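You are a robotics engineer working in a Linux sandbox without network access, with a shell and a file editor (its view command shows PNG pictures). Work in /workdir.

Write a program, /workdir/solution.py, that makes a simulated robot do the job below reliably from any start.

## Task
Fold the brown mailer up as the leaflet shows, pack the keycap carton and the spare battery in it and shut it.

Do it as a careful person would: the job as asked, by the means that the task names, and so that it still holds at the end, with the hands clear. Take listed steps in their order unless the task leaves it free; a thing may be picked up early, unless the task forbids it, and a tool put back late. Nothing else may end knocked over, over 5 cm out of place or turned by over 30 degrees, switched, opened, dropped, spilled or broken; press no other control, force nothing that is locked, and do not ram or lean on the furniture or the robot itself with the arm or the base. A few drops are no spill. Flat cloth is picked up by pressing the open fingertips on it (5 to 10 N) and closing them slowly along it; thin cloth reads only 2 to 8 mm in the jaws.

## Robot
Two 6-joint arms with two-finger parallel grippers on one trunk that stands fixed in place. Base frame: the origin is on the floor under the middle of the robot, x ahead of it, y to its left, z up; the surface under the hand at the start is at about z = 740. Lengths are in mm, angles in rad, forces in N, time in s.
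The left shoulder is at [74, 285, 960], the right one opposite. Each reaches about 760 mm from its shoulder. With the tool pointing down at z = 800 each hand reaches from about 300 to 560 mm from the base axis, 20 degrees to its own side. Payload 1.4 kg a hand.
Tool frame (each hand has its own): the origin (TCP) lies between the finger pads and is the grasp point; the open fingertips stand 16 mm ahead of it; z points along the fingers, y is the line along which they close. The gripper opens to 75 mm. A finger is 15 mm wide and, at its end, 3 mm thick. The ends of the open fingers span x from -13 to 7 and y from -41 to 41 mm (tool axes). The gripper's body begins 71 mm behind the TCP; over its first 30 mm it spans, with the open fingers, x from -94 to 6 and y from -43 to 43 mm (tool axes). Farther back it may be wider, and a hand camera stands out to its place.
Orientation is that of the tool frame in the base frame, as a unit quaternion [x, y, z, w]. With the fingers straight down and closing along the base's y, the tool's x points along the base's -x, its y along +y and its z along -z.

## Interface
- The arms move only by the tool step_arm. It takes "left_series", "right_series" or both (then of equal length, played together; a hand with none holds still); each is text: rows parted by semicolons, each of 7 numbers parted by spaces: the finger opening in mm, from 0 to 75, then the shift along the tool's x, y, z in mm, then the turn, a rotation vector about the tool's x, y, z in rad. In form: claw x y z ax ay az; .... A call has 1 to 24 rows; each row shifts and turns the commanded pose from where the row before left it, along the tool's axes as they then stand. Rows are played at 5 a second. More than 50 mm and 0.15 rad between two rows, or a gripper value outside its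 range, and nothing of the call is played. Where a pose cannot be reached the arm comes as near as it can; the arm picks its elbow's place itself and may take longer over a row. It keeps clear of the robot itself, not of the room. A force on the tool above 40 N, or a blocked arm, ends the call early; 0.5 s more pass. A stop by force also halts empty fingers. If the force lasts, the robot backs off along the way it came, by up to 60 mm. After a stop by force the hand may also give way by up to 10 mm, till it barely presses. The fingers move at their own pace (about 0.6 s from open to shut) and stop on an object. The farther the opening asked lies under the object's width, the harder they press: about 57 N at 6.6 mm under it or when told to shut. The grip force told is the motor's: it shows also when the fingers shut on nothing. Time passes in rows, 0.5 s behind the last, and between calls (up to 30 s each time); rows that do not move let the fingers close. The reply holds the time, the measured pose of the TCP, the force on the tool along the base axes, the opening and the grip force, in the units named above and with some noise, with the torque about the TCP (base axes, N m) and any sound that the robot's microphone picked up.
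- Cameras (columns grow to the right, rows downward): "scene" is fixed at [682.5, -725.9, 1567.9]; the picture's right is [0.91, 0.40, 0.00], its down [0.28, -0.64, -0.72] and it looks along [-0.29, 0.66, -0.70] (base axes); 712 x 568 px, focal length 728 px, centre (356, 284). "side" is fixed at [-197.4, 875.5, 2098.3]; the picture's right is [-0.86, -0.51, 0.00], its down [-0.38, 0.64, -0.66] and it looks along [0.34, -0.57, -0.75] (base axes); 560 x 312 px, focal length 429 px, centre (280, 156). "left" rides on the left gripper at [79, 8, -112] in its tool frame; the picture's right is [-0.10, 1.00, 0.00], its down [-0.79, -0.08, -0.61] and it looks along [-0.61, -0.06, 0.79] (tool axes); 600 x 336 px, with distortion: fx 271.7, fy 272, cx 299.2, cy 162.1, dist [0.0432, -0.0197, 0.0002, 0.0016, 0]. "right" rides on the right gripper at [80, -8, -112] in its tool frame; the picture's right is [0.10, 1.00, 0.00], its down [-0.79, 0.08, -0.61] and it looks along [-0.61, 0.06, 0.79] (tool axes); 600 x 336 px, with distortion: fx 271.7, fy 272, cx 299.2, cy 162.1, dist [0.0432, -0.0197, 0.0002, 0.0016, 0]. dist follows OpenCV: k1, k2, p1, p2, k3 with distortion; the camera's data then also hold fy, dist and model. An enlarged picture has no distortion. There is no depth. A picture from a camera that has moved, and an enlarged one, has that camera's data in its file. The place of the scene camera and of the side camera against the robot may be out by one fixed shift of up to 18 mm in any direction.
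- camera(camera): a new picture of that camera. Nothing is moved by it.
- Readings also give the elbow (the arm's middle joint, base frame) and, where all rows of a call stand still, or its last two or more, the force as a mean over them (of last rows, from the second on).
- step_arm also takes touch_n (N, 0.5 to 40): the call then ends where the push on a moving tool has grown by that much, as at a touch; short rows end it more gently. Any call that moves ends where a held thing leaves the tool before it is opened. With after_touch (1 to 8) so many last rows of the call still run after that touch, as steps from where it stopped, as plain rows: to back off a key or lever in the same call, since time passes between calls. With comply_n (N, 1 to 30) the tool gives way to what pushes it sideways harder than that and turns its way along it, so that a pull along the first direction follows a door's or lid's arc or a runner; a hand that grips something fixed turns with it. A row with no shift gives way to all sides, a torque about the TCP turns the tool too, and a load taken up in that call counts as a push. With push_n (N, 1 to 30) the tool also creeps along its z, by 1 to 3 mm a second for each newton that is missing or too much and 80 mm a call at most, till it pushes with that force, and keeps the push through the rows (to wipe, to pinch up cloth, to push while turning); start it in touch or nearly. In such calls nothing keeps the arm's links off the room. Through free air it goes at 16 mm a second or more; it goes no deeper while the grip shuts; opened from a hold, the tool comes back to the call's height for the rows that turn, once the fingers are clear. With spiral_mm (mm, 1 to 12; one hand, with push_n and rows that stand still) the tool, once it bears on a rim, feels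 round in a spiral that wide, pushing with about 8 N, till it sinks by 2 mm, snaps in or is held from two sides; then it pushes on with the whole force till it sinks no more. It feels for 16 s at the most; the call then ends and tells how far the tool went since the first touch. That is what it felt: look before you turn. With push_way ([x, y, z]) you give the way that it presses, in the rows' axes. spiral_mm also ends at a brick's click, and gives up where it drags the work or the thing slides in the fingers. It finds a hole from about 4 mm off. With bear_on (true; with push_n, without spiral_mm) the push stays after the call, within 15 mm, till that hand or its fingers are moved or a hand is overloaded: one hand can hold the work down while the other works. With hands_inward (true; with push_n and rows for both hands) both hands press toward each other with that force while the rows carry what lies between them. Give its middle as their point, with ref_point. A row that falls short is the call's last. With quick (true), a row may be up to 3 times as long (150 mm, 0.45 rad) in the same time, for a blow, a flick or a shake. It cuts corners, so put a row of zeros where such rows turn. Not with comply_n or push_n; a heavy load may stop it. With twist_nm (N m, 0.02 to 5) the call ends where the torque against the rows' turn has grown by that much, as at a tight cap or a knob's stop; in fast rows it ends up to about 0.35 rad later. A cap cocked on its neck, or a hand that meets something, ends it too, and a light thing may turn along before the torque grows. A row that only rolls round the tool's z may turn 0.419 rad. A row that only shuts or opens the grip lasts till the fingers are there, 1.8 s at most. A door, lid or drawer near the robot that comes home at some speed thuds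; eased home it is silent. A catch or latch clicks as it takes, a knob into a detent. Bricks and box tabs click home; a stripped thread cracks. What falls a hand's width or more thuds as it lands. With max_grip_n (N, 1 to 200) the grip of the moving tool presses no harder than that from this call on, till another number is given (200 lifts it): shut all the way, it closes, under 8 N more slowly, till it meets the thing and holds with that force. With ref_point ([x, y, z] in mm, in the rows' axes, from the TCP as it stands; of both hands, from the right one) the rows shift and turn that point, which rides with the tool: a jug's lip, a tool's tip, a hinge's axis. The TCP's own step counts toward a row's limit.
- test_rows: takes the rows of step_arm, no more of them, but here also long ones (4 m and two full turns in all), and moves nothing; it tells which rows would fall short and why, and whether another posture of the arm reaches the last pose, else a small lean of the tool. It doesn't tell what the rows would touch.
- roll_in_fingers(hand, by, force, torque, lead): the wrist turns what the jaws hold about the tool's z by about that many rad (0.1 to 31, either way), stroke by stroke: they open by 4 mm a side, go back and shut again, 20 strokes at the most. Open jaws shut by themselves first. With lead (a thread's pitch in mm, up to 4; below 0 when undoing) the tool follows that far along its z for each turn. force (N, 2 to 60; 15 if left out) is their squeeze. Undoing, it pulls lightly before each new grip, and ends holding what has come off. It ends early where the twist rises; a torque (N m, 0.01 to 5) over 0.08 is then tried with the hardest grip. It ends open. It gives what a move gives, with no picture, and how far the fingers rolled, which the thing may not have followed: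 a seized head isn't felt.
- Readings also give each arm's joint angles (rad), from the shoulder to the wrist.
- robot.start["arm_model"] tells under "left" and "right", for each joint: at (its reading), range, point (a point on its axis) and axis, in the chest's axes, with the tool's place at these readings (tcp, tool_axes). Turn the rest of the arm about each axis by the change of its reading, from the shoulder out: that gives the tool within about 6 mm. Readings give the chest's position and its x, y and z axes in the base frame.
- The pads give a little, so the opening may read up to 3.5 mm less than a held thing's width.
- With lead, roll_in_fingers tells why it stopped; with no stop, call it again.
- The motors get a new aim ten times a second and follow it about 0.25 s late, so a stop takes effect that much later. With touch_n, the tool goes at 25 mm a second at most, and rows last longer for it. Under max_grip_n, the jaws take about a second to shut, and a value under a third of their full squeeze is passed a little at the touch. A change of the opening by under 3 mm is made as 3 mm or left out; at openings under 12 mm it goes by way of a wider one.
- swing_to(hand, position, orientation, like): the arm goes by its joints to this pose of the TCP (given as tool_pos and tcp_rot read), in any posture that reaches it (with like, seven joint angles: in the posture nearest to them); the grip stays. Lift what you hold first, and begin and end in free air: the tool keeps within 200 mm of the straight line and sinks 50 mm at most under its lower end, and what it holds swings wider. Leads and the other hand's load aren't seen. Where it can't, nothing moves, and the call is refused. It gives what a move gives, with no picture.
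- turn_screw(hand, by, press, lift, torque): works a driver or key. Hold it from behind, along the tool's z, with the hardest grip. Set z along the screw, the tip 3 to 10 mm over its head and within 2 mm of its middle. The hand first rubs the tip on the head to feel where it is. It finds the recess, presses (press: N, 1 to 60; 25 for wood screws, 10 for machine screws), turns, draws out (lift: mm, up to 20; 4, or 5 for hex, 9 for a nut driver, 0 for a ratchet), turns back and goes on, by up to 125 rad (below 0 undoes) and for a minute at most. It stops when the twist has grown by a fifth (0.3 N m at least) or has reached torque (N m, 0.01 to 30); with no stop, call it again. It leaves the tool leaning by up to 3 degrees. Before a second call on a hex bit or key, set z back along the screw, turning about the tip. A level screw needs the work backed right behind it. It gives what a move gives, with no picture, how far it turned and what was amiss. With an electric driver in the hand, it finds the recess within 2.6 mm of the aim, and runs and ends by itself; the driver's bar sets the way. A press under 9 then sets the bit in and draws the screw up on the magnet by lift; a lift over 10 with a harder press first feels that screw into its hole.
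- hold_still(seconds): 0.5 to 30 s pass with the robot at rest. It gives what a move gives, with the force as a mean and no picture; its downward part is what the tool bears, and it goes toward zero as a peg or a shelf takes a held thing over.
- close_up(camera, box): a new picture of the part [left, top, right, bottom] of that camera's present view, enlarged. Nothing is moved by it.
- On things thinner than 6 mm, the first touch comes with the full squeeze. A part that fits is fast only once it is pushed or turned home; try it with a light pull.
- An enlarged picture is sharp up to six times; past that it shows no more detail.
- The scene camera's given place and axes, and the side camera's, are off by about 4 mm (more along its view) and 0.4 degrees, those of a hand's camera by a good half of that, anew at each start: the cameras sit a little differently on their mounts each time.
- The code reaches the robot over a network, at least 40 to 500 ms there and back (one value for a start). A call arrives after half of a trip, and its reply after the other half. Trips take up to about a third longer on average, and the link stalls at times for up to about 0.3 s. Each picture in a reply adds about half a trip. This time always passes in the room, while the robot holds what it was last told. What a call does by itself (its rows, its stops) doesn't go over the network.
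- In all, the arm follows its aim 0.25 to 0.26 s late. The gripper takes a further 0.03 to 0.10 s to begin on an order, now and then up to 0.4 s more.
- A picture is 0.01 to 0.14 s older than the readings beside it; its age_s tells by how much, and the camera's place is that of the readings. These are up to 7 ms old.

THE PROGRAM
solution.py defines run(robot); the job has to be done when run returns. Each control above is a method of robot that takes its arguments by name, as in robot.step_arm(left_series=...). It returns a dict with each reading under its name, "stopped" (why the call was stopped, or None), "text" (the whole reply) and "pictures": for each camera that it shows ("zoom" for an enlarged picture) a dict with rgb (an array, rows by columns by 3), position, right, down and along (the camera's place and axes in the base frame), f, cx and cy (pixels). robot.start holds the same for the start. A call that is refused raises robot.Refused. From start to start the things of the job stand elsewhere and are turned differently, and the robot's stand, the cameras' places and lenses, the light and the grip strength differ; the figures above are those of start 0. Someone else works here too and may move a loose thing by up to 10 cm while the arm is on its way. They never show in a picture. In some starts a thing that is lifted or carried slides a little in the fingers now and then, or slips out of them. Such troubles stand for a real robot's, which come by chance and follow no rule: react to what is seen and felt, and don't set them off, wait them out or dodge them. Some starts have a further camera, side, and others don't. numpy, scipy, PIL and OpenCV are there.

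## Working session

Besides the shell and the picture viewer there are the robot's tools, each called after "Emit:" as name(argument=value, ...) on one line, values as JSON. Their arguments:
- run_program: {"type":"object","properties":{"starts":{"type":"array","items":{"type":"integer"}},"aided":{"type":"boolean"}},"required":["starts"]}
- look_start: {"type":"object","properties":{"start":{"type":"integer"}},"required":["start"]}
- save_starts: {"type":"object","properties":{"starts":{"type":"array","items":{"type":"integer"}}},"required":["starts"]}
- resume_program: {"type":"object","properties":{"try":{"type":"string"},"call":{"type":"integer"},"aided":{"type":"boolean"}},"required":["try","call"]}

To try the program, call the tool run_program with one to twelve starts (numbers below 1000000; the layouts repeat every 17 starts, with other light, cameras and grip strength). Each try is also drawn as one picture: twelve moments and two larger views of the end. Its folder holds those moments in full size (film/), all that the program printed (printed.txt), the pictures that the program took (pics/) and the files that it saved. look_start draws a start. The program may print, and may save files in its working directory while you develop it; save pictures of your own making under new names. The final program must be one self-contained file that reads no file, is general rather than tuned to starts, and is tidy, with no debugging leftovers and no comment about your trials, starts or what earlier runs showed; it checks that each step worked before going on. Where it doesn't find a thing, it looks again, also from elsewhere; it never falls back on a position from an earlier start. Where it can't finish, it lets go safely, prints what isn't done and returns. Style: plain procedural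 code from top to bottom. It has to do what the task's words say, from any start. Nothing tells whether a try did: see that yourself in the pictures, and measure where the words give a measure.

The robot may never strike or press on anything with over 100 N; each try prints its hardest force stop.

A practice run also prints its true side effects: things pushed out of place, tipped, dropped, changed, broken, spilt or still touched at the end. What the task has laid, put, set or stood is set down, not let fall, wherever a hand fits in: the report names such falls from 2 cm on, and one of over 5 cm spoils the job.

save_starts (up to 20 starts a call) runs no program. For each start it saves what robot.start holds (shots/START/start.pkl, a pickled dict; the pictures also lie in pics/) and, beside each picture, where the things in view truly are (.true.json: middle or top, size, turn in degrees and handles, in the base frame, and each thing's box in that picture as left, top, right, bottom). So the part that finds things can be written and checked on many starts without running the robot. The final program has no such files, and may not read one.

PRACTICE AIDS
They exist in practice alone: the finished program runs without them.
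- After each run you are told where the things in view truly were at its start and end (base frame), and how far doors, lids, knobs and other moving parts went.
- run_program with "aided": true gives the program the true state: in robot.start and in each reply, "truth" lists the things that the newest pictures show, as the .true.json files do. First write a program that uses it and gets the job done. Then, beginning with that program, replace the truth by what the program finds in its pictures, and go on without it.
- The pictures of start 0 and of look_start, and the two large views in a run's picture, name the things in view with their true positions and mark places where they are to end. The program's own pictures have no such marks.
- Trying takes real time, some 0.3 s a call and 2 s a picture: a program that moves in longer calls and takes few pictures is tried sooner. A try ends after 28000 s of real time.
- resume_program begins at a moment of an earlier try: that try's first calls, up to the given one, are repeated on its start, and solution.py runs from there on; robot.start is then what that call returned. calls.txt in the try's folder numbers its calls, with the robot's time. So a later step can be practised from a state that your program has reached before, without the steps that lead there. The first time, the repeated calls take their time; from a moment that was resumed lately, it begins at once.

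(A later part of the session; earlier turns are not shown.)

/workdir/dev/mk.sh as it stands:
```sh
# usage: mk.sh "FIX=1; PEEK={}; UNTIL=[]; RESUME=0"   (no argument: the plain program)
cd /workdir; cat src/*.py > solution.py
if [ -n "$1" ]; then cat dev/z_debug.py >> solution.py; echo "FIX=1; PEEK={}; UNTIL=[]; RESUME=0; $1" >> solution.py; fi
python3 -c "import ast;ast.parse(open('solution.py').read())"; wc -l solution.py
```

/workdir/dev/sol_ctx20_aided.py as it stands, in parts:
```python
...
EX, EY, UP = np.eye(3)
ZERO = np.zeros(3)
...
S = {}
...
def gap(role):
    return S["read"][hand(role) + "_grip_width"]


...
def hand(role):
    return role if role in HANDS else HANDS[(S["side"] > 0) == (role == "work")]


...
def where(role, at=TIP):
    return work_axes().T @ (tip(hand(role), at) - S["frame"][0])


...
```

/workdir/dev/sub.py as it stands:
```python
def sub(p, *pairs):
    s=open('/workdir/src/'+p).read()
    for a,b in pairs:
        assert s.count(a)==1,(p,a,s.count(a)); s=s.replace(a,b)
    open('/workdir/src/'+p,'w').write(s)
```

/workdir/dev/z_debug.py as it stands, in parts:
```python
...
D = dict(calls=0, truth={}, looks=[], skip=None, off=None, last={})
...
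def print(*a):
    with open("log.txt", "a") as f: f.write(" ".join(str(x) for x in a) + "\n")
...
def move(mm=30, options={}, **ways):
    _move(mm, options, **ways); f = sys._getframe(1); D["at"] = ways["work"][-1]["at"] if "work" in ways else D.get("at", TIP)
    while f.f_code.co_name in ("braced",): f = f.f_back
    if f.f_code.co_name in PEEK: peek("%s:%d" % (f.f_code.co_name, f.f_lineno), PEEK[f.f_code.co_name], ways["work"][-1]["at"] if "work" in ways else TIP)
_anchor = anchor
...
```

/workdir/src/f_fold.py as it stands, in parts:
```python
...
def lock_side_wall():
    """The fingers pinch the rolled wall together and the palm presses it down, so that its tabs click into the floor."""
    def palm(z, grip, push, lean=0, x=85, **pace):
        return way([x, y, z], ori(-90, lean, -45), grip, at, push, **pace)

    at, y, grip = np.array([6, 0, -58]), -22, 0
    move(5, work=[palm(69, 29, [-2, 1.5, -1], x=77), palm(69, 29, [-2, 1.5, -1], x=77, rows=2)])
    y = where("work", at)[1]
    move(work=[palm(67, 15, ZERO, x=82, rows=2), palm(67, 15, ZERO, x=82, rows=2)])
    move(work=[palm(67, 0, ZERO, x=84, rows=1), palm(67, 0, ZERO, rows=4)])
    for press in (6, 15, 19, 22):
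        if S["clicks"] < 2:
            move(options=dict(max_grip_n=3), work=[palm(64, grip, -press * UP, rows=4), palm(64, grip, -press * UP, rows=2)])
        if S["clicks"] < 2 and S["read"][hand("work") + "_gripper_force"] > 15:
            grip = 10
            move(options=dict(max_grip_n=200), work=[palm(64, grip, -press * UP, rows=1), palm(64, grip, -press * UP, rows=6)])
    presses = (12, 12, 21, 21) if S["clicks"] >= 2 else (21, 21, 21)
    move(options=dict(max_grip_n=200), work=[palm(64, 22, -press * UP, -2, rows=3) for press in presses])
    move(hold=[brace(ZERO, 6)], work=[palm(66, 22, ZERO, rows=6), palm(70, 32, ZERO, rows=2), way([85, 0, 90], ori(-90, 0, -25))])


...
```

```bash
cd /workdir && cat dev/peekonly.py | cut -c1-240; cat dev/clicks.py; python3 dev/clicks.py 124 | cut -c1-200; python3 dev/clicks.py 120 | cut -c1-200
```

```text
import numpy as np, cv2
def run(robot):
    ims=[]
    with open("log.txt","a") as f:
        f.write(robot.start["text"][:900]+"\n")
        T={}
        for c in ("left","right","scene"):
            r=robot.camera(camera=c)
            for t in r.get("truth",[]): T[t["name"]]=t
            ims.append(r["pictures"][c]["rgb"])
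        f.write(" ".join("%s=%.0f"%(n[13:],t["now"]) for n,t in T.items() if "now" in t)+"\n")
        f.write(str({k:T["brown mailer"][k] for k in ("centre","yaw","tilt")})+"\n")
    cv2.imwrite("two.png",np.hstack(ims[:2])[...,::-1])
import sys,re,glob
for d in sorted(glob.glob('/workdir/runs/%03d_*'%int(sys.argv[1]))):
    out=[];base=None
    for l in open(d+'/log.txt'):
        m=re.match(r'== achieve lock the side wall (\w)',l)
        if m: out.append('|'+m[1]); base=None
        if l.startswith('== handle') and out: break
        m=re.match(r' look\d+ #(\d+) t\d+ lift_side_flap.*?err (\[.*?\])',l)
        if m: base=int(m[1]); out.append('lift'+re.sub(' +',' ',m[2]))
        m=re.match(r'   #(\d+) (heard.*|.*out of reach|stopped)',l)
        if m and base: out.append('+%d:%s'%(int(m[1])-base, 'c'*m[2].count('click') or m[2][-7:]))
    print(d.split('_')[-1],' '.join(out))
start138 |R lift[-0.1 0.2 0.4] +30:cc |L lift[ 0.5 -0.2 0.7] +15:cc
start139 |R lift[ 0.3 -0.5 -0.1] +9:stopped +13:cc |L lift[-0.3 -1.2 0.9] +9:stopped +16:cc
start140 |R lift[ 0. -0. -0.2] +9:stopped +13:cc |L lift[ 0.1 0.3 -0.5] +9:stopped +13:cc
start141 |R lift[ 0.7 -0.9 -0.6] +9:stopped +13:cc |L lift[ 1.1 -1.5 0.3] +9:stopped +13:cc
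start142 |R lift[-0. -2.1 -0.1] +9:stopped +13:cc |L lift[ 0.1 -1.6 -0.2] +9:stopped +13:cc
start143 |R lift[ 2.2 0.2 -0.4] +9:stopped +13:cc |L lift[ 1.9 -0.7 0.8] +15:cc +15:stopped
start144 |R lift[-0. -0.6 0.2] +9:stopped +13:cc |L lift[-0.3 0. -0.1] +15:cc
start145 |R lift[0.2 0.7 0.2] +9:stopped +13:cc |L lift[ 1.6 -0.3 0.3] +9:stopped +12:cc
start146 |R lift[ 0.9 0.7 -0.7] +12:cc |L lift[ 1. -0.2 0.1] +12:cc
start147 |R lift[ 1.9 -1.9 -0.7] +9:stopped +13:cc |L lift[ 2.4 -1.6 0.3] +15:cc
start148 |R lift[-0.2 -0.7 -0.7] +9:stopped +12:cc |L lift[ 1.3 -1.4 -0. ] +9:stopped +12:cc
start149 |R lift[ 0.8 -0.4 -0.6] +9:stopped +13:cc |L lift[-0.4 -0.3 -0.3] +9:stopped +13:cc
start126 |R lift[1.3 0.1 0. ] +12:cc |L lift[ 1.8 0.8 -0.1] +8:stopped +11:cc
start127 |R lift[-0. -1.1 -0. ] +8:stopped +12:cc |L lift[ 1.9 -1.4 0. ] +8:stopped +11:cc
start128 |R lift[-0.1 0.1 -0.1] +8:stopped +12:cc |L lift[ 2. -0.1 0.5] +8:stopped +15:cc
start129 |R lift[ 1.3 -0.7 -0.6] +6:stopped +72:stopped
start130 |R lift[ 1.7 -2.1 -0. ] +14:cc |L lift[ 1.4 -1.6 -1. ] +8:stopped +11:cc
start131 |R lift[-0.1 0.3 -0.1] +8:stopped +12:cc |L lift[ 1.1 -0.5 -0.5] +8:stopped +10:cc
start132 |R lift[ 0.9 -0.4 -0.4] +14:cc |L lift[ 0. -0.5 0.2] +8:stopped +11:cc
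start133 |R lift[ 2.1 0. -0.8] +8:stopped +12:cc |L lift[ 0. -0.4 -0.2] +14:cc
start134 |R lift[ 1.5 -0.9 0.7] +8:stopped +12:cc |L lift[ 1.4 -0.7 0.1] +8:stopped +12:cc
start135 |R lift[-1.4 0.6 0.1] +8:stopped +12:cc |L lift[-1.5 -0.4 -0.1] +8:stopped +15:cc
start136 |R lift[ 2.1 -0.5 0.3] +8:stopped +12:cc |L lift[1.6 0. 1.1] +8:stopped +11:cc
start137 |R lift[ 1. -0. -0.7] +11:cc |L lift[ 2.3 0.2 -0.1] +8:stopped +12:cc
```

```bash
cd /workdir && python3 - <<'E'
exec(open('dev/sub.py').read())
s=open('src/f_fold.py').read()
a=s.index('    at, y, grip = np.array([6, 0, -58])'); b=s.index('    presses = (12, 12, 21, 21)')
s=s[:a]+'''    def press_down(press):
        move(options=dict(max_grip_n=3), work=[palm(64, 0, -press * UP, rows=4), palm(64, 0, -press * UP, rows=2)])

    at, y = np.array([6, 0, -58]), -22
    move(5, work=[palm(69, 29, [-2, 1.5, -1], x=77), palm(69, 29, [-2, 1.5, -1], x=77, rows=2)])
    y = where("work", at)[1]
    for grip, x in ((15, 82), (12, 84), (14, 84)):
        move(options=dict(max_grip_n=200), work=[palm(67, grip, ZERO, x=x, rows=2), palm(67, grip, ZERO, x=x, rows=2)])
        move(work=[palm(67, 0, ZERO, x=84, rows=1), palm(67, 0, ZERO, rows=4)])
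        press_down(6)
        if S["clicks"] >= 2 or S["read"][hand("work") + "_gripper_force"] < 15:
            break
    for press in (15, 19, 22):
        if S["clicks"] < 2:
            press_down(press)
'''+s[b:]
open('src/f_fold.py','w').write(s)
d=open('dev/z_debug.py').read()
if 'GRIPLOG' not in d:
    d=d.replace('''    while f.f_code.co_name in ("braced",): f = f.f_back
''','''    while f.f_code.co_name in ("braced", "press_down"): f = f.f_back
    if f.f_code.co_name == "lock_side_wall": print("   GRIPLOG #%d l%d w%.1f F%.0f fz%.0f" % (D["calls"], f.f_lineno, gap("work"), S["read"][hand("work") + "_gripper_force"], S["read"][hand("work") + "_contact_force"][2]))
''')
    open('dev/z_debug.py','w').write(d)
E
sed -n '/^def lock_side_wall/,/^SIDE/p' src/f_fold.py; bash dev/mk.sh 'FIX=0; UNTIL=["side wall L"]; RESUME=128'
```

```text
def lock_side_wall():
    """The fingers pinch the rolled wall together and the palm presses it down, so that its tabs click into the floor."""
    def palm(z, grip, push, lean=0, x=85, **pace):
        return way([x, y, z], ori(-90, lean, -45), grip, at, push, **pace)

    def press_down(press):
        move(options=dict(max_grip_n=3), work=[palm(64, 0, -press * UP, rows=4), palm(64, 0, -press * UP, rows=2)])

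    at, y = np.array([6, 0, -58]), -22
    move(5, work=[palm(69, 29, [-2, 1.5, -1], x=77), palm(69, 29, [-2, 1.5, -1], x=77, rows=2)])
    y = where("work", at)[1]
    for grip, x in ((15, 82), (12, 84), (14, 84)):
        move(options=dict(max_grip_n=200), work=[palm(67, grip, ZERO, x=x, rows=2), palm(67, grip, ZERO, x=x, rows=2)])
        move(work=[palm(67, 0, ZERO, x=84, rows=1), palm(67, 0, ZERO, rows=4)])
        press_down(6)
        if S["clicks"] >= 2 or S["read"][hand("work") + "_gripper_force"] < 15:
            break
    for press in (15, 19, 22):
        if S["clicks"] < 2:
            press_down(press)
    presses = (12, 12, 21, 21) if S["clicks"] >= 2 else (21, 21, 21)
    move(options=dict(max_grip_n=200), work=[palm(64, 22, -press * UP, -2, rows=3) for press in presses])
    move(hold=[brace(ZERO, 6)], work=[palm(66, 22, ZERO, rows=6), palm(70, 32, ZERO, rows=2), way([85, 0, 90], ori(-90, 0, -25))])


SIDE_WALL = ("front ear", "back ear", "outer", "top", "inner")
1979 solution.py
```

Emit:
resume_program(try="128_start161", call=157, aided=true)

```text
start 161: the program ran to its end; ended at 429 s after 41 calls; force stops 0; side effects: none; picture: runs/129_start161/film.png
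truly, at the start (base frame, mm): brown mailer middle [402.0, -9.0, 741.0], turned -105.0 degrees; keycap carton middle [391.0, -317.0, 748.0], turned 59.0 degrees; brown mailer inside top [406.0, -10.0, 743.0], turned -105.0 degrees; spare battery middle [389.0, 332.0, 749.0], turned -72.0 degrees; brown mailer right front ear middle [294.0, -93.0, 741.0], turned to -0.0 degrees (shut 90.0, open 0.0); brown mailer right wall top middle [363.0, -157.0, 741.0], turned to 0.0 degrees (shut 90.0, open 0.0); brown mailer right inner wall middle [355.0, -189.0, 741.0], turned to 0.0 degrees (shut 90.0, open 0.0); brown mailer right outer wall middle [372.0, -124.0, 741.0], turned to -0.0 degrees (shut 90.0, open 0.0); brown mailer left front ear middle [350.0, 117.0, 741.0], turned to -0.0 degrees (shut 90.0, open 0.0); brown mailer front wall middle [321.0, 13.0, 741.0], turned to 0.0 degrees (shut 90.0, open 0.0); brown mailer right back ear middle [455.0, -135.0, 741.0], turned to 0.0 degrees (shut 90.0, open 0.0); brown mailer left outer wall middle [433.0, 106.0, 741.0], turned to -0.0 degrees (shut 90.0, open 0.0); brown mailer left wall top middle [441.0, 139.0, 741.0], turned to 0.0 degrees (shut 90.0, open 0.0); brown mailer back wall middle [484.0, -30.0, 741.0], turned to -0.0 degrees (shut 90.0, open 0.0); brown mailer left inner wall middle [450.0, 171.0, 741.0], turned to 0.0 degrees (shut 90.0, open 0.0); brown mailer right lid wing middle [539.0, -148.0, 741.0], turned to 0.0 degrees (shut 90.0, open 0.0)
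truly, at the end (base frame, mm): brown mailer middle [383.0, -1.0, 741.0], turned -89.0 degrees; keycap carton middle [369.0, -381.0, 748.0], turned 0.0 degrees; brown mailer inside top [387.0, -1.0, 743.0], turned -89.0 degrees; spare battery middle [389.0, 332.0, 749.0], turned -72.0 degrees; brown mailer right wall top middle [385.0, -86.0, 803.0], turned to 89.9 degrees (shut 90.0, open 0.0); brown mailer left lid wing middle [458.0, 100.0, 851.0], turned to 0.1 degrees (shut 90.0, open 0.0); brown mailer right lid wing middle [462.0, -98.0, 851.0], turned to 0.8 degrees (shut 90.0, open 0.0); brown mailer right front ear middle [354.0, -86.0, 771.0], turned to 89.5 degrees (shut 90.0, open 0.0); brown mailer right outer wall middle [385.0, -89.0, 772.0], turned to 89.5 degrees (shut 90.0, open 0.0); brown mailer right inner wall middle [385.0, -82.0, 773.0], turned to 89.5 degrees (shut 90.0, open 0.0); brown mailer left front ear middle [350.0, 82.0, 771.0], turned to 94.6 degrees (shut 90.0, open 0.0); brown mailer left back ear middle [413.0, 83.0, 771.0], turned to 94.7 degrees (shut 90.0, open 0.0); brown mailer right back ear middle [416.0, -85.0, 771.0], turned to 89.5 degrees (shut 90.0, open 0.0); brown mailer lid middle [460.0, 1.0, 851.0], turned to -21.3 degrees (shut 90.0, open 0.0); brown mailer left outer wall middle [381.0, 118.0, 742.0], turned to 0.6 degrees (shut 90.0, open 0.0); brown mailer left wall top middle [380.0, 152.0, 742.0], turned to -0.2 degrees (shut 90.0, open 0.0)
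truly, parts that move: brown mailer right front ear turns from 90 (shut) to 0 (open) degrees: -0 at the start, -27.9 to 167.2 on the way, 89.5 at the end; brown mailer right wall top turns from 90 (shut) to 0 (open) degrees: 0 at the start, -0.3 to 96.1 on the way, 89.9 at the end; brown mailer right inner wall turns from 90 (shut) to 0 (open) degrees: 0 at the start, 0 to 111.5 on the way, 89.5 at the end; brown mailer right outer wall turns from 90 (shut) to 0 (open) degrees: -0 at the start, -0 to 90.5 on the way, 89.5 at the end; brown mailer left front ear turns from 90 (shut) to 0 (open) degrees: -0 at the start, -27.9 to 162.6 on the way, 94.6 at the end; brown mailer front wall turns from 90 (shut) to 0 (open) degrees: 0 at the start, 0 to 146.7 on the way, 88 at the end; brown mailer right back ear turns from 90 (shut) to 0 (open) degrees: 0 at the start, -28.2 to 159.7 on the way, 89.5 at the end; brown mailer left outer wall turns from 90 (shut) to 0 (open) degrees: -0 at the start, -0 to 0.6 on the way, 0.6 at the end
```

```bash
cd /workdir && cut -c1-150 runs/129_start161/log.txt | head -40
```

```text
resumed achieve lock the side wall R 157 miss 1.8
== achieve lock the side wall R #157 t342
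 look0 #171 t380 lift_side_flap:1244 sh0.50 0.2s box [377  -2 -90] moved [0 0 0] err [ 0.1 -0.4  0. ] Rinner=12 Rtop=27(-14) Lfe=95 Router=36(+13) Rbe
 look1 #177 t394 roll_side_wall:1282 sh0.67 0.5s box [377  -2 -90] moved [-1 -1  0] err [-0.7 -1.1  0.1] Rinner=15 Rtop=88 Router=86 F 1 -0 18 / 1 -0 
   GRIPLOG #179 l1303 w27.8 F8 fz8
   #180 stopped in row 4 (right hand): the held thing left the tool; the commanded pose is now the measured one
   GRIPLOG #181 l1306 w13.6 F4 fz-3
   GRIPLOG #182 l1307 w8.5 F46 fz1
   GRIPLOG #183 l1308 w9.2 F8 fz8
   #184 heard: click, click
   GRIPLOG #184 l1313 w9.7 F5 fz15
   GRIPLOG #185 l1315 w22.1 F0 fz23
   GRIPLOG #186 l1316 w32.0 F0 fz-0
   anchored [-0.  0. -3.] [-1. -0. -1.] -> [2. 1. 2.] [-1.  0. -1.]
 look2 #193 t422 achieve:1784 sh0.69 1.1s box [380  -2 -89] moved [4 1 2] err [-0.1 -1.2 -0.2] Rinner=90 Rtop=90 Router=90 Rbe=90 Rfe=90 lid=-21 
Stopped: stopping before achieve lock the side wall L. Not done: the side walls, packing, shutting the lid.
  peek3 #198 end box [2 3] +2 F 2 3 1 / -2 -1 -1 | H -115 -21 144 (0 -0 0) W 118 -17 148 (-0.3 -0.0 -0.6) g8 lag 1 1 1
done t428 calls 198 real 85
```

```bash
cd /workdir && bash dev/mk.sh 'FIX=0'
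```

```text
1979 solution.py
```

Emit:
run_program(starts=[162,163,164,165,166,167,168,169], aided=true)

```text
start 162: the program ran to its end; ended at 691 s after 365 calls; force stops 0; side effects: none; picture: runs/130_start162/film.png
truly, at the start (base frame, mm): brown mailer middle [355.0, -53.0, 741.0], turned -68.0 degrees; keycap carton middle [447.0, -461.0, 748.0], turned 133.0 degrees; brown mailer inside top [359.0, -52.0, 743.0], turned -68.0 degrees; spare battery middle [586.0, 277.0, 749.0], turned -61.0 degrees; test card middle [80.0, 540.0, 850.0], turned 3.0 degrees; brown mailer left inner wall middle [286.0, 120.0, 741.0], turned to 0.0 degrees (shut 90.0, open 0.0); brown mailer left wall top middle [299.0, 89.0, 741.0], turned to 0.0 degrees (shut 90.0, open 0.0); pass stamp middle [-50.0, 640.0, 889.0], turned 0.0 degrees; brown mailer left back ear middle [392.0, 79.0, 741.0], turned to 0.0 degrees (shut 90.0, open 0.0); bench screwdriver middle [60.0, 770.0, 865.0], turned 12.0 degrees; brown mailer left outer wall middle [311.0, 57.0, 741.0], turned to -0.0 degrees (shut 90.0, open 0.0); brown mailer left lid wing middle [474.0, 101.0, 741.0], turned to 0.0 degrees (shut 90.0, open 0.0); brown mailer right front ear middle [318.0, -185.0, 741.0], turned to -0.0 degrees (shut 90.0, open 0.0); brown mailer right inner wall middle [424.0, -226.0, 741.0], turned to 0.0 degrees (shut 90.0, open 0.0)
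truly, at the end (base frame, mm): brown mailer middle [372.0, 11.0, 741.0], turned -93.0 degrees; keycap carton middle [378.0, -10.0, 751.0], turned -93.0 degrees; brown mailer inside top [376.0, 11.0, 743.0], turned -93.0 degrees; spare battery middle [373.0, 61.0, 752.0], turned -1.0 degrees; brown mailer left wall top middle [377.0, 97.0, 803.0], turned to 90.1 degrees (shut 90.0, open 0.0); brown mailer right wall top middle [367.0, -74.0, 803.0], turned to 89.6 degrees (shut 90.0, open 0.0); brown mailer left lid wing middle [377.0, 88.0, 778.0], turned to 89.9 degrees (shut 90.0, open 0.0); brown mailer right lid wing middle [368.0, -66.0, 778.0], turned to 89.5 degrees (shut 90.0, open 0.0); brown mailer left front ear middle [346.0, 98.0, 771.0], turned to 89.5 degrees (shut 90.0, open 0.0); brown mailer left outer wall middle [377.0, 100.0, 772.0], turned to 89.5 degrees (shut 90.0, open 0.0); brown mailer right outer wall middle [366.0, -77.0, 772.0], turned to 89.5 degrees (shut 90.0, open 0.0); brown mailer left inner wall middle [376.0, 93.0, 773.0], turned to 89.3 degrees (shut 90.0, open 0.0); brown mailer right front ear middle [336.0, -72.0, 771.0], turned to 89.5 degrees (shut 90.0, open 0.0); brown mailer right inner wall middle [367.0, -70.0, 773.0], turned to 89.7 degrees (shut 90.0, open 0.0); brown mailer right back ear middle [396.0, -75.0, 770.0], turned to 89.5 degrees (shut 90.0, open 0.0); brown mailer left back ear middle [406.0, 95.0, 770.0], turned to 89.5 degrees (shut 90.0, open 0.0)
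truly, parts that move: brown mailer left inner wall turns from 90 (shut) to 0 (open) degrees: 0 at the start, 0 to 107.7 on the way, 89.3 at the end; brown mailer left wall top turns from 90 (shut) to 0 (open) degrees: 0 at the start, -0.3 to 98.9 on the way, 90.1 at the end; brown mailer left back ear turns from 90 (shut) to 0 (open) degrees: 0 at the start, -24.8 to 160.2 on the way, 89.5 at the end; brown mailer left outer wall turns from 90 (shut) to 0 (open) degrees: -0 at the start, -0 to 90.5 on the way, 89.5 at the end; brown mailer left lid wing turns from 90 (shut) to 0 (open) degrees: 0 at the start, 0 to 158 on the way, 89.9 at the end; brown mailer right front ear turns from 90 (shut) to 0 (open) degrees: -0 at the start, -27.9 to 162.4 on the way, 89.5 at the end; brown mailer right inner wall turns from 90 (shut) to 0 (open) degrees: 0 at the start, 0 to 109.3 on the way, 89.7 at the end; brown mailer right wall top turns from 90 (shut) to 0 (open) degrees: 0 at the start, -0.2 to 91.2 on the way, 89.6 at the end

start 163: the program ran to its end; ended at 986 s after 447 calls; force stops 0; side effects: none; picture: runs/130_start163/film.png
truly, at the start (base frame, mm): brown mailer middle [520.0, 129.0, 741.0], turned 13.0 degrees; keycap carton middle [558.0, -89.0, 748.0], turned 154.0 degrees; brown mailer inside top [519.0, 133.0, 743.0], turned 13.0 degrees; spare battery middle [177.0, 440.0, 749.0], turned 56.0 degrees; brown mailer left lid wing middle [384.0, 270.0, 741.0], turned to 0.0 degrees (shut 90.0, open 0.0); brown mailer tuck flap middle [463.0, 369.0, 741.0], turned to -0.0 degrees (shut 90.0, open 0.0); brown mailer left back ear middle [395.0, 185.0, 741.0], turned to 0.0 degrees (shut 90.0, open 0.0); brown mailer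 lid middle [481.0, 292.0, 741.0], turned to -0.0 degrees (shut 90.0, open 0.0); brown mailer back wall middle [500.0, 212.0, 741.0], turned to -0.0 degrees (shut 90.0, open 0.0); brown mailer left wall top middle [371.0, 94.0, 741.0], turned to 0.0 degrees (shut 90.0, open 0.0); brown mailer left outer wall middle [404.0, 102.0, 741.0], turned to -0.0 degrees (shut 90.0, open 0.0); brown mailer left inner wall middle [339.0, 87.0, 741.0], turned to 0.0 degrees (shut 90.0, open 0.0); brown mailer right lid wing middle [578.0, 315.0, 741.0], turned to 0.0 degrees (shut 90.0, open 0.0); brown mailer right back ear middle [606.0, 235.0, 741.0], turned to 0.0 degrees (shut 90.0, open 0.0); brown mailer left front ear middle [433.0, 23.0, 741.0], turned to -0.0 degrees (shut 90.0, open 0.0); mailer leaflet middle [685.0, 494.0, 873.0], turned -45.0 degrees
truly, at the end (base frame, mm): brown mailer middle [392.0, 87.0, 741.0], turned -94.0 degrees; keycap carton middle [397.0, 62.0, 751.0], turned -94.0 degrees; brown mailer inside top [396.0, 86.0, 743.0], turned -94.0 degrees; spare battery middle [395.0, 136.0, 752.0], turned -2.0 degrees; brown mailer left wall top middle [397.0, 172.0, 803.0], turned to 90.0 degrees (shut 90.0, open 0.0); brown mailer right wall top middle [387.0, 2.0, 803.0], turned to 88.5 degrees (shut 90.0, open 0.0); brown mailer left lid wing middle [398.0, 163.0, 778.0], turned to 90.5 degrees (shut 90.0, open 0.0); brown mailer left front ear middle [367.0, 174.0, 771.0], turned to 89.5 degrees (shut 90.0, open 0.0); brown mailer left outer wall middle [397.0, 175.0, 772.0], turned to 89.5 degrees (shut 90.0, open 0.0); brown mailer left inner wall middle [397.0, 168.0, 773.0], turned to 89.3 degrees (shut 90.0, open 0.0); brown mailer right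 lid wing middle [388.0, 10.0, 778.0], turned to 90.1 degrees (shut 90.0, open 0.0); brown mailer right outer wall middle [386.0, -2.0, 772.0], turned to 89.5 degrees (shut 90.0, open 0.0); brown mailer right inner wall middle [387.0, 5.0, 773.0], turned to 90.8 degrees (shut 90.0, open 0.0); brown mailer right front ear middle [356.0, 4.0, 771.0], turned to 89.5 degrees (shut 90.0, open 0.0); brown mailer left back ear middle [427.0, 170.0, 770.0], turned to 89.5 degrees (shut 90.0, open 0.0); brown mailer right back ear middle [416.0, 0.0, 770.0], turned to 89.5 degrees (shut 90.0, open 0.0)
truly, parts that move: brown mailer left lid wing turns from 90 (shut) to 0 (open) degrees: 0 at the start, 0 to 156.9 on the way, 90.5 at the end; brown mailer tuck flap turns from 90 (shut) to 0 (open) degrees: -0 at the start, -1.2 to 127.4 on the way, 88.1 at the end; brown mailer left back ear turns from 90 (shut) to 0 (open) degrees: 0 at the start, -22.6 to 160.5 on the way, 89.5 at the end; brown mailer lid turns from 90 (shut) to 0 (open) degrees: -0 at the start, -42.4 to 91.5 on the way, 91.5 at the end; brown mailer back wall turns from 90 (shut) to 0 (open) degrees: -0 at the start, -6.4 to 144.6 on the way, 91 at the end; brown mailer left wall top turns from 90 (shut) to 0 (open) degrees: 0 at the start, -9.5 to 98.9 on the way, 90 at the end; brown mailer left outer wall turns from 90 (shut) to 0 (open) degrees: -0 at the start, -2.4 to 90.5 on the way, 89.5 at the end; brown mailer left inner wall turns from 90 (shut) to 0 (open) degrees: 0 at the start, -10.3 to 111.1 on the way, 89.3 at the end

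start 164: the program ran to its end; ended at 694 s after 390 calls; force stops 0; side effects: none; picture: runs/130_start164/film.png
truly, at the start (base frame, mm): brown mailer middle [321.0, -63.0, 741.0], turned -106.0 degrees; keycap carton middle [354.0, -374.0, 748.0], turned 54.0 degrees; brown mailer inside top [325.0, -64.0, 743.0], turned -106.0 degrees; spare battery middle [235.0, 229.0, 749.0], turned -121.0 degrees; brown mailer right back ear middle [372.0, -190.0, 741.0], turned to 0.0 degrees (shut 90.0, open 0.0); brown mailer right wall top middle [280.0, -210.0, 741.0], turned to 0.0 degrees (shut 90.0, open 0.0); brown mailer right outer wall middle [289.0, -177.0, 741.0], turned to -0.0 degrees (shut 90.0, open 0.0); brown mailer right inner wall middle [271.0, -242.0, 741.0], turned to 0.0 degrees (shut 90.0, open 0.0); brown mailer left front ear middle [270.0, 64.0, 741.0], turned to -0.0 degrees (shut 90.0, open 0.0); brown mailer right lid wing middle [456.0, -204.0, 741.0], turned to 0.0 degrees (shut 90.0, open 0.0); brown mailer right front ear middle [212.0, -145.0, 741.0], turned to -0.0 degrees (shut 90.0, open 0.0); brown mailer back wall middle [403.0, -86.0, 741.0], turned to -0.0 degrees (shut 90.0, open 0.0); brown mailer left outer wall middle [353.0, 52.0, 741.0], turned to -0.0 degrees (shut 90.0, open 0.0); brown mailer left wall top middle [362.0, 84.0, 741.0], turned to 0.0 degrees (shut 90.0, open 0.0); brown mailer front wall middle [240.0, -40.0, 741.0], turned to 0.0 degrees (shut 90.0, open 0.0); brown mailer left inner wall middle [371.0, 117.0, 741.0], turned to 0.0 degrees (shut 90.0, open 0.0)
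truly, at the end (base frame, mm): brown mailer middle [377.0, 11.0, 741.0], turned -92.0 degrees; keycap carton middle [380.0, -13.0, 751.0], turned 88.0 degrees; brown mailer inside top [381.0, 11.0, 743.0], turned -92.0 degrees; spare battery middle [381.0, 62.0, 752.0], turned 180.0 degrees; brown mailer left wall top middle [380.0, 96.0, 803.0], turned to 90.2 degrees (shut 90.0, open 0.0); brown mailer right wall top middle [374.0, -74.0, 803.0], turned to 89.5 degrees (shut 90.0, open 0.0); brown mailer left lid wing middle [381.0, 87.0, 778.0], turned to 90.6 degrees (shut 90.0, open 0.0); brown mailer right lid wing middle [375.0, -67.0, 778.0], turned to 89.4 degrees (shut 90.0, open 0.0); brown mailer right outer wall middle [374.0, -78.0, 772.0], turned to 89.5 degrees (shut 90.0, open 0.0); brown mailer left outer wall middle [380.0, 99.0, 772.0], turned to 89.5 degrees (shut 90.0, open 0.0); brown mailer left front ear middle [350.0, 97.0, 771.0], turned to 89.5 degrees (shut 90.0, open 0.0); brown mailer left inner wall middle [380.0, 92.0, 773.0], turned to 89.1 degrees (shut 90.0, open 0.0); brown mailer right inner wall middle [374.0, -71.0, 773.0], turned to 89.8 degrees (shut 90.0, open 0.0); brown mailer right front ear middle [343.0, -73.0, 771.0], turned to 89.5 degrees (shut 90.0, open 0.0); brown mailer right back ear middle [404.0, -75.0, 770.0], turned to 89.5 degrees (shut 90.0, open 0.0); brown mailer left back ear middle [410.0, 95.0, 770.0], turned to 89.5 degrees (shut 90.0, open 0.0)
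truly, parts that move: brown mailer right back ear turns from 90 (shut) to 0 (open) degrees: 0 at the start, -27.5 to 158.4 on the way, 89.5 at the end; brown mailer right wall top turns from 90 (shut) to 0 (open) degrees: 0 at the start, -0.2 to 94.8 on the way, 89.5 at the end; brown mailer right outer wall turns from 90 (shut) to 0 (open) degrees: -0 at the start, -0.1 to 90.5 on the way, 89.5 at the end; brown mailer right inner wall turns from 90 (shut) to 0 (open) degrees: 0 at the start, 0 to 112 on the way, 89.8 at the end; brown mailer left front ear turns from 90 (shut) to 0 (open) degrees: -0 at the start, -25 to 164 on the way, 89.5 at the end; brown mailer right lid wing turns from 90 (shut) to 0 (open) degrees: 0 at the start, 0 to 158.6 on the way, 89.4 at the end; brown mailer right front ear turns from 90 (shut) to 0 (open) degrees: -0 at the start, -25 to 161.9 on the way, 89.5 at the end; brown mailer back wall turns from 90 (shut) to 0 (open) degrees: -0 at the start, -0 to 146.3 on the way, 91 at the end

start 165: the program ran to its end; ended at 776 s after 396 calls; force stops 0; side effects: none; picture: runs/130_start165/film.png
truly, at the start (base frame, mm): brown mailer middle [503.0, -194.0, 741.0], turned 7.0 degrees; keycap carton middle [546.0, -409.0, 748.0], turned -132.0 degrees; brown mailer inside top [503.0, -190.0, 743.0], turned 7.0 degrees; spare battery middle [499.0, 344.0, 749.0], turned 18.0 degrees; test card middle [130.0, 590.0, 850.0], turned 3.0 degrees; brown mailer left front ear middle [406.0, -290.0, 741.0], turned to -0.0 degrees (shut 90.0, open 0.0); brown mailer left inner wall middle [319.0, -217.0, 741.0], turned to -0.0 degrees (shut 90.0, open 0.0); brown mailer left wall top middle [352.0,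 -213.0, 741.0], turned to -0.0 degrees (shut 90.0, open 0.0); brown mailer left outer wall middle [385.0, -209.0, 741.0], turned to -0.0 degrees (shut 90.0, open 0.0); brown mailer front wall middle [514.0, -277.0, 741.0], turned to 0.0 degrees (shut 90.0, open 0.0)
truly, at the end (base frame, mm): brown mailer middle [375.0, 2.0, 741.0], turned -94.0 degrees; keycap carton middle [377.0, -21.0, 751.0], turned -95.0 degrees; brown mailer inside top [379.0, 2.0, 743.0], turned -94.0 degrees; spare battery middle [378.0, 52.0, 752.0], turned -2.0 degrees; brown mailer left wall top middle [380.0, 87.0, 803.0], turned to 90.0 degrees (shut 90.0, open 0.0); brown mailer right wall top middle [369.0, -83.0, 803.0], turned to 89.5 degrees (shut 90.0, open 0.0); brown mailer left lid wing middle [381.0, 78.0, 778.0], turned to 90.9 degrees (shut 90.0, open 0.0); brown mailer right lid wing middle [371.0, -75.0, 778.0], turned to 90.3 degrees (shut 90.0, open 0.0); brown mailer left outer wall middle [380.0, 90.0, 772.0], turned to 89.5 degrees (shut 90.0, open 0.0); brown mailer right outer wall middle [369.0, -86.0, 772.0], turned to 89.5 degrees (shut 90.0, open 0.0); brown mailer left front ear middle [350.0, 89.0, 771.0], turned to 89.5 degrees (shut 90.0, open 0.0); brown mailer right front ear middle [339.0, -81.0, 771.0], turned to 89.5 degrees (shut 90.0, open 0.0); brown mailer left inner wall middle [380.0, 83.0, 773.0], turned to 89.3 degrees (shut 90.0, open 0.0); brown mailer right inner wall middle [369.0, -79.0, 773.0], turned to 89.8 degrees (shut 90.0, open 0.0); brown mailer right back ear middle [399.0, -85.0, 770.0], turned to 89.5 degrees (shut 90.0, open 0.0); brown mailer left back ear middle [410.0, 85.0, 770.0], turned to 89.5 degrees (shut 90.0, open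 0.0)
truly, parts that move: brown mailer left front ear turns from 90 (shut) to 0 (open) degrees: -0 at the start, -27.9 to 161.3 on the way, 89.5 at the end; brown mailer left inner wall turns from 90 (shut) to 0 (open) degrees: -0 at the start, -0 to 111.5 on the way, 89.3 at the end; brown mailer left wall top turns from 90 (shut) to 0 (open) degrees: -0 at the start, -0.4 to 98.9 on the way, 90 at the end; brown mailer left outer wall turns from 90 (shut) to 0 (open) degrees: -0 at the start, -0 to 90.5 on the way, 89.5 at the end; brown mailer front wall turns from 90 (shut) to 0 (open) degrees: 0 at the start, -1.6 to 146.8 on the way, 89.4 at the end; brown mailer left back ear turns from 90 (shut) to 0 (open) degrees: 0 at the start, -27.9 to 160.5 on the way, 89.5 at the end; brown mailer back wall turns from 90 (shut) to 0 (open) degrees: -0 at the start, -0.2 to 146.9 on the way, 91.1 at the end; brown mailer left lid wing turns from 90 (shut) to 0 (open) degrees: 0 at the start, 0 to 159 on the way, 90.9 at the end

start 166: the program ran to its end; ended at 662 s after 375 calls; force stops 0; side effects: none; picture: runs/130_start166/film.png
truly, at the start (base frame, mm): brown mailer middle [412.0, -75.0, 741.0], turned -77.0 degrees; keycap carton middle [502.0, -425.0, 748.0], turned 17.0 degrees; brown mailer inside top [416.0, -74.0, 743.0], turned -77.0 degrees; spare battery middle [402.0, 226.0, 749.0], turned 170.0 degrees; brown mailer left inner wall middle [370.0, 106.0, 741.0], turned to 0.0 degrees (shut 90.0, open 0.0); brown mailer left wall top middle [378.0, 74.0, 741.0], turned to 0.0 degrees (shut 90.0, open 0.0); brown mailer left front ear middle [307.0, 12.0, 741.0], turned to -0.0 degrees (shut 90.0, open 0.0); brown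 mailer left outer wall middle [385.0, 41.0, 741.0], turned to -0.0 degrees (shut 90.0, open 0.0); brown mailer left back ear middle [469.0, 50.0, 741.0], turned to 0.0 degrees (shut 90.0, open 0.0); brown mailer front wall middle [330.0, -94.0, 741.0], turned to 0.0 degrees (shut 90.0, open 0.0); brown mailer back wall middle [495.0, -56.0, 741.0], turned to -0.0 degrees (shut 90.0, open 0.0); brown mailer left lid wing middle [553.0, 60.0, 741.0], turned to 0.0 degrees (shut 90.0, open 0.0); brown mailer lid middle [575.0, -37.0, 741.0], turned to -0.0 degrees (shut 90.0, open 0.0); brown mailer right front ear middle [356.0, -200.0, 741.0], turned to -0.0 degrees (shut 90.0, open 0.0); brown mailer right outer wall middle [439.0, -191.0, 741.0], turned to -0.0 degrees (shut 90.0, open 0.0); brown mailer right back ear middle [518.0, -162.0, 741.0], turned to 0.0 degrees (shut 90.0, open 0.0)
truly, at the end (base frame, mm): brown mailer middle [380.0, 4.0, 741.0], turned -94.0 degrees; keycap carton middle [385.0, -15.0, 751.0], turned 86.0 degrees; brown mailer inside top [384.0, 4.0, 743.0], turned -94.0 degrees; spare battery middle [383.0, 56.0, 752.0], turned 179.0 degrees; brown mailer left wall top middle [385.0, 89.0, 803.0], turned to 89.7 degrees (shut 90.0, open 0.0); brown mailer right wall top middle [374.0, -81.0, 803.0], turned to 89.4 degrees (shut 90.0, open 0.0); brown mailer left lid wing middle [386.0, 81.0, 778.0], turned to 89.2 degrees (shut 90.0, open 0.0); brown mailer left front ear middle [355.0, 91.0, 771.0], turned to 89.5 degrees (shut 90.0, open 0.0); brown mailer left outer wall middle [385.0, 93.0, 772.0], turned to 89.5 degrees (shut 90.0, open 0.0); brown mailer right lid wing middle [376.0, -72.0, 778.0], turned to 90.5 degrees (shut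 90.0, open 0.0); brown mailer left inner wall middle [385.0, 85.0, 773.0], turned to 89.6 degrees (shut 90.0, open 0.0); brown mailer right outer wall middle [374.0, -84.0, 772.0], turned to 89.5 degrees (shut 90.0, open 0.0); brown mailer right inner wall middle [374.0, -77.0, 773.0], turned to 89.9 degrees (shut 90.0, open 0.0); brown mailer right front ear middle [344.0, -79.0, 771.0], turned to 89.5 degrees (shut 90.0, open 0.0); brown mailer right back ear middle [404.0, -83.0, 770.0], turned to 89.5 degrees (shut 90.0, open 0.0); brown mailer left back ear middle [415.0, 87.0, 770.0], turned to 89.5 degrees (shut 90.0, open 0.0)
truly, parts that move: brown mailer left inner wall turns from 90 (shut) to 0 (open) degrees: 0 at the start, 0 to 111.9 on the way, 89.6 at the end; brown mailer left wall top turns from 90 (shut) to 0 (open) degrees: 0 at the start, -0.2 to 98.9 on the way, 89.7 at the end; brown mailer left front ear turns from 90 (shut) to 0 (open) degrees: -0 at the start, -27.6 to 164.7 on the way, 89.5 at the end; brown mailer left outer wall turns from 90 (shut) to 0 (open) degrees: -0 at the start, -0.1 to 90.4 on the way, 89.5 at the end; brown mailer left back ear turns from 90 (shut) to 0 (open) degrees: 0 at the start, -27.9 to 158.8 on the way, 89.5 at the end; brown mailer front wall turns from 90 (shut) to 0 (open) degrees: 0 at the start, 0 to 146.3 on the way, 89.4 at the end; brown mailer back wall turns from 90 (shut) to 0 (open) degrees: -0 at the start, -0 to 146.7 on the way, 91 at the end; brown mailer left lid wing turns from 90 (shut) to 0 (open) degrees: 0 at the start, 0 to 156.4 on the way, 89.2 at the end

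start 167: the program ran to its end; ended at 668 s after 382 calls; force stops 0; side effects: none; picture: runs/130_start167/film.png
truly, at the start (base frame, mm): brown mailer middle [399.0, -141.0, 741.0], turned -43.0 degrees; keycap carton middle [491.0, -503.0, 748.0], turned -152.0 degrees; brown mailer inside top [402.0, -138.0, 743.0], turned -43.0 degrees; spare battery middle [358.0, 290.0, 749.0], turned 21.0 degrees; brown mailer left inner wall middle [262.0, -15.0, 741.0], turned to 0.0 degrees (shut 90.0, open 0.0); brown mailer left wall top middle [287.0, -37.0, 741.0], turned to 0.0 degrees (shut 90.0, open 0.0); brown mailer left outer wall middle [312.0, -60.0, 741.0], turned to -0.0 degrees (shut 90.0, open 0.0); brown mailer left back ear middle [375.0, -6.0, 741.0], turned to 0.0 degrees (shut 90.0, open 0.0); brown mailer left lid wing middle [440.0, 50.0, 741.0], turned to 0.0 degrees (shut 90.0, open 0.0); brown mailer left front ear middle [263.0, -128.0, 741.0], turned to -0.0 degrees (shut 90.0, open 0.0); brown mailer back wall middle [457.0, -78.0, 741.0], turned to -0.0 degrees (shut 90.0, open 0.0); brown mailer lid middle [513.0, -17.0, 741.0], turned to -0.0 degrees (shut 90.0, open 0.0); brown mailer front wall middle [342.0, -203.0, 741.0], turned to 0.0 degrees (shut 90.0, open 0.0); brown mailer tuck flap middle [566.0, 41.0, 741.0], turned to -0.0 degrees (shut 90.0, open 0.0); brown mailer right back ear middle [536.0, -153.0, 741.0], turned to 0.0 degrees (shut 90.0, open 0.0); brown mailer right lid wing middle [586.0, -84.0, 741.0], turned to 0.0 degrees (shut 90.0, open 0.0)
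truly, at the end (base frame, mm): brown mailer middle [377.0, 5.0, 741.0], turned -97.0 degrees; brown mailer inside top [381.0, 5.0, 743.0], turned -97.0 degrees; spare battery middle [385.0, 58.0, 752.0], turned -5.0 degrees; brown mailer right wall top middle [367.0, -79.0, 803.0], turned to 89.7 degrees (shut 90.0, open 0.0); brown mailer left wall top middle [387.0, 90.0, 803.0], turned to 90.2 degrees (shut 90.0, open 0.0); brown mailer right lid wing middle [369.0, -72.0, 778.0], turned to 89.0 degrees (shut 90.0, open 0.0); brown mailer left lid wing middle [387.0, 81.0, 778.0], turned to 90.7 degrees (shut 90.0, open 0.0); brown mailer right outer wall middle [366.0, -83.0, 772.0], turned to 89.5 degrees (shut 90.0, open 0.0); brown mailer left front ear middle [357.0, 93.0, 771.0], turned to 89.5 degrees (shut 90.0, open 0.0); brown mailer left outer wall middle [387.0, 93.0, 772.0], turned to 89.5 degrees (shut 90.0, open 0.0); brown mailer right inner wall middle [367.0, -76.0, 773.0], turned to 89.7 degrees (shut 90.0, open 0.0); brown mailer left inner wall middle [387.0, 86.0, 773.0], turned to 89.2 degrees (shut 90.0, open 0.0); brown mailer right front ear middle [336.0, -76.0, 771.0], turned to 89.5 degrees (shut 90.0, open 0.0); brown mailer right back ear middle [396.0, -83.0, 770.0], turned to 89.5 degrees (shut 90.0, open 0.0); brown mailer left back ear middle [417.0, 86.0, 770.0], turned to 89.5 degrees (shut 90.0, open 0.0); brown mailer lid middle [377.0, 5.0, 800.0], turned to 91.5 degrees (shut 90.0, open 0.0)
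truly, parts that move: brown mailer left inner wall turns from 90 (shut) to 0 (open) degrees: 0 at the start, 0 to 109.3 on the way, 89.2 at the end; brown mailer left wall top turns from 90 (shut) to 0 (open) degrees: 0 at the start, -0.3 to 98.9 on the way, 90.2 at the end; brown mailer left outer wall turns from 90 (shut) to 0 (open) degrees: -0 at the start, -0.1 to 90.5 on the way, 89.5 at the end; brown mailer left back ear turns from 90 (shut) to 0 (open) degrees: 0 at the start, -28.6 to 160.5 on the way, 89.5 at the end; brown mailer left lid wing turns from 90 (shut) to 0 (open) degrees: 0 at the start, 0 to 158.1 on the way, 90.7 at the end; brown mailer left front ear turns from 90 (shut) to 0 (open) degrees: -0 at the start, -27.9 to 166.9 on the way, 89.5 at the end; brown mailer back wall turns from 90 (shut) to 0 (open) degrees: -0 at the start, -0 to 147.2 on the way, 91 at the end; brown mailer lid turns from 90 (shut) to 0 (open) degrees: -0 at the start, -45.7 to 91.5 on the way, 91.5 at the end

start 168: the program ran to its end; ended at 699 s after 394 calls; force stops 0; side effects: none; picture: runs/130_start168/film.png
truly, at the start (base frame, mm): brown mailer middle [270.0, -117.0, 741.0], turned -57.0 degrees; keycap carton middle [330.0, -410.0, 748.0], turned 11.0 degrees; brown mailer inside top [273.0, -115.0, 743.0], turned -57.0 degrees; spare battery middle [424.0, 203.0, 749.0], turned -20.0 degrees; brown mailer left back ear middle [281.0, 19.0, 741.0], turned to 0.0 degrees (shut 90.0, open 0.0); brown mailer right front ear middle [259.0, -253.0, 741.0], turned to -0.0 degrees (shut 90.0, open 0.0); brown mailer left lid wing middle [358.0, 57.0, 741.0], turned to 0.0 degrees (shut 90.0, open 0.0); brown mailer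 left wall top middle [188.0, 12.0, 741.0], turned to 0.0 degrees (shut 90.0, open 0.0); brown mailer left outer wall middle [206.0, -17.0, 741.0], turned to -0.0 degrees (shut 90.0, open 0.0); brown mailer right inner wall middle [370.0, -274.0, 741.0], turned to 0.0 degrees (shut 90.0, open 0.0); brown mailer right wall top middle [352.0, -246.0, 741.0], turned to 0.0 degrees (shut 90.0, open 0.0); brown mailer left inner wall middle [170.0, 40.0, 741.0], turned to 0.0 degrees (shut 90.0, open 0.0); brown mailer right outer wall middle [334.0, -217.0, 741.0], turned to -0.0 degrees (shut 90.0, open 0.0); brown mailer back wall middle [341.0, -71.0, 741.0], turned to -0.0 degrees (shut 90.0, open 0.0); brown mailer lid middle [411.0, -27.0, 741.0], turned to -0.0 degrees (shut 90.0, open 0.0); brown mailer left front ear middle [141.0, -70.0, 741.0], turned to -0.0 degrees (shut 90.0, open 0.0)
truly, at the end (base frame, mm): brown mailer middle [369.0, 8.0, 741.0], turned -93.0 degrees; keycap carton middle [375.0, -16.0, 751.0], turned 86.0 degrees; brown mailer inside top [373.0, 7.0, 743.0], turned -93.0 degrees; brown mailer right wall top middle [364.0, -78.0, 803.0], turned to 89.4 degrees (shut 90.0, open 0.0); brown mailer left wall top middle [374.0, 93.0, 803.0], turned to 90.0 degrees (shut 90.0, open 0.0); brown mailer left lid wing middle [374.0, 84.0, 778.0], turned to 89.7 degrees (shut 90.0, open 0.0); brown mailer right lid wing middle [365.0, -69.0, 778.0], turned to 90.9 degrees (shut 90.0, open 0.0); brown mailer right outer wall middle [364.0, -81.0, 772.0], turned to 89.5 degrees (shut 90.0, open 0.0); brown mailer left outer wall middle [374.0, 96.0, 772.0], turned to 89.5 degrees (shut 90.0, open 0.0); brown mailer right inner wall middle [364.0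, -74.0, 773.0], turned to 89.9 degrees (shut 90.0, open 0.0); brown mailer left inner wall middle [373.0, 89.0, 773.0], turned to 89.3 degrees (shut 90.0, open 0.0); brown mailer right front ear middle [333.0, -76.0, 771.0], turned to 89.5 degrees (shut 90.0, open 0.0); brown mailer right back ear middle [393.0, -79.0, 770.0], turned to 89.5 degrees (shut 90.0, open 0.0); brown mailer left back ear middle [403.0, 91.0, 770.0], turned to 89.5 degrees (shut 90.0, open 0.0); brown mailer lid middle [369.0, 7.0, 800.0], turned to 91.3 degrees (shut 90.0, open 0.0); brown mailer tuck flap middle [317.0, 11.0, 771.0], turned to 88.3 degrees (shut 90.0, open 0.0)
truly, parts that move: brown mailer left back ear turns from 90 (shut) to 0 (open) degrees: 0 at the start, -27.9 to 156 on the way, 89.5 at the end; brown mailer right front ear turns from 90 (shut) to 0 (open) degrees: -0 at the start, -27.9 to 161.6 on the way, 89.5 at the end; brown mailer left lid wing turns from 90 (shut) to 0 (open) degrees: 0 at the start, 0 to 157.6 on the way, 89.7 at the end; brown mailer left wall top turns from 90 (shut) to 0 (open) degrees: 0 at the start, -0.3 to 99 on the way, 90 at the end; brown mailer left outer wall turns from 90 (shut) to 0 (open) degrees: -0 at the start, -0.1 to 90.4 on the way, 89.5 at the end; brown mailer right inner wall turns from 90 (shut) to 0 (open) degrees: 0 at the start, 0 to 110.9 on the way, 89.9 at the end; brown mailer right wall top turns from 90 (shut) to 0 (open) degrees: 0 at the start, -0.2 to 97.2 on the way, 89.4 at the end; brown mailer left inner wall turns from 90 (shut) to 0 (open) degrees: 0 at the start, 0 to 111.3 on the way, 89.3 at the end

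start 169: the program ran to its end; ended at 703 s after 400 calls; force stops 0; side effects: none; picture: runs/130_start169/film.png
truly, at the start (base frame, mm): brown mailer middle [351.0, -102.0, 741.0], turned -50.0 degrees; keycap carton middle [431.0, -441.0, 748.0], turned -159.0 degrees; brown mailer inside top [354.0, -99.0, 743.0], turned -50.0 degrees; spare battery middle [260.0, 241.0, 749.0], turned -159.0 degrees; brown mailer right front ear middle [357.0, -238.0, 741.0], turned to -0.0 degrees (shut 90.0, open 0.0); brown mailer left wall top middle [253.0, 15.0, 741.0], turned to 0.0 degrees (shut 90.0, open 0.0); brown mailer left outer wall middle [274.0, -11.0, 741.0], turned to -0.0 degrees (shut 90.0, open 0.0); brown mailer left inner wall middle [231.0, 41.0, 741.0], turned to 0.0 degrees (shut 90.0, open 0.0); brown mailer left back ear middle [345.0, 35.0, 741.0], turned to 0.0 degrees (shut 90.0, open 0.0); brown mailer right outer wall middle [428.0, -193.0, 741.0], turned to -0.0 degrees (shut 90.0, open 0.0); brown mailer right wall top middle [449.0, -219.0, 741.0], turned to 0.0 degrees (shut 90.0, open 0.0); brown mailer front wall middle [287.0, -156.0, 741.0], turned to 0.0 degrees (shut 90.0, open 0.0); brown mailer left front ear middle [218.0, -72.0, 741.0], turned to -0.0 degrees (shut 90.0, open 0.0); brown mailer right inner wall middle [471.0, -244.0, 741.0], turned to 0.0 degrees (shut 90.0, open 0.0); brown mailer left lid wing middle [416.0, 82.0, 741.0], turned to 0.0 degrees (shut 90.0, open 0.0); brown mailer back wall middle [416.0, -47.0, 741.0], turned to -0.0 degrees (shut 90.0, open 0.0)
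truly, at the end (base frame, mm): brown mailer middle [361.0, 14.0, 741.0], turned -98.0 degrees; keycap carton middle [365.0, -4.0, 751.0], turned -98.0 degrees; spare battery middle [377.0, 66.0, 752.0], turned 173.0 degrees; brown mailer right wall top middle [349.0, -71.0, 803.0], turned to 89.1 degrees (shut 90.0, open 0.0); brown mailer left wall top middle [372.0, 98.0, 803.0], turned to 89.7 degrees (shut 90.0, open 0.0); brown mailer right lid wing middle [351.0, -63.0, 778.0], turned to 89.4 degrees (shut 90.0, open 0.0); brown mailer left lid wing middle [372.0, 90.0, 778.0], turned to 90.0 degrees (shut 90.0, open 0.0); brown mailer right outer wall middle [348.0, -74.0, 772.0], turned to 89.5 degrees (shut 90.0, open 0.0); brown mailer left outer wall middle [373.0, 101.0, 772.0], turned to 89.5 degrees (shut 90.0, open 0.0); brown mailer left front ear middle [342.0, 102.0, 771.0], turned to 89.5 degrees (shut 90.0, open 0.0); brown mailer right inner wall middle [349.0, -67.0, 773.0], turned to 90.2 degrees (shut 90.0, open 0.0); brown mailer left inner wall middle [372.0, 94.0, 773.0], turned to 89.6 degrees (shut 90.0, open 0.0); brown mailer right front ear middle [318.0, -66.0, 771.0], turned to 89.5 degrees (shut 90.0, open 0.0); brown mailer lid middle [361.0, 13.0, 800.0], turned to 91.5 degrees (shut 90.0, open 0.0); brown mailer front wall middle [307.0, 21.0, 772.0], turned to 89.4 degrees (shut 90.0, open 0.0); brown mailer tuck flap middle [310.0, 21.0, 771.0], turned to 88.1 degrees (shut 90.0, open 0.0)
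truly, parts that move: brown mailer right front ear turns from 90 (shut) to 0 (open) degrees: -0 at the start, -25.3 to 162.4 on the way, 89.5 at the end; brown mailer left wall top turns from 90 (shut) to 0 (open) degrees: 0 at the start, -0.3 to 99.1 on the way, 89.7 at the end; brown mailer left outer wall turns from 90 (shut) to 0 (open) degrees: -0 at the start, -0 to 90.4 on the way, 89.5 at the end; brown mailer left inner wall turns from 90 (shut) to 0 (open) degrees: 0 at the start, 0 to 110.6 on the way, 89.6 at the end; brown mailer left back ear turns from 90 (shut) to 0 (open) degrees: 0 at the start, -28.5 to 158.2 on the way, 89.5 at the end; brown mailer right outer wall turns from 90 (shut) to 0 (open) degrees: -0 at the start, -0 to 90.5 on the way, 89.5 at the end; brown mailer right wall top turns from 90 (shut) to 0 (open) degrees: 0 at the start, -0.3 to 97 on the way, 89.1 at the end; brown mailer front wall turns from 90 (shut) to 0 (open) degrees: 0 at the start, 0 to 145.5 on the way, 89.4 at the end
```

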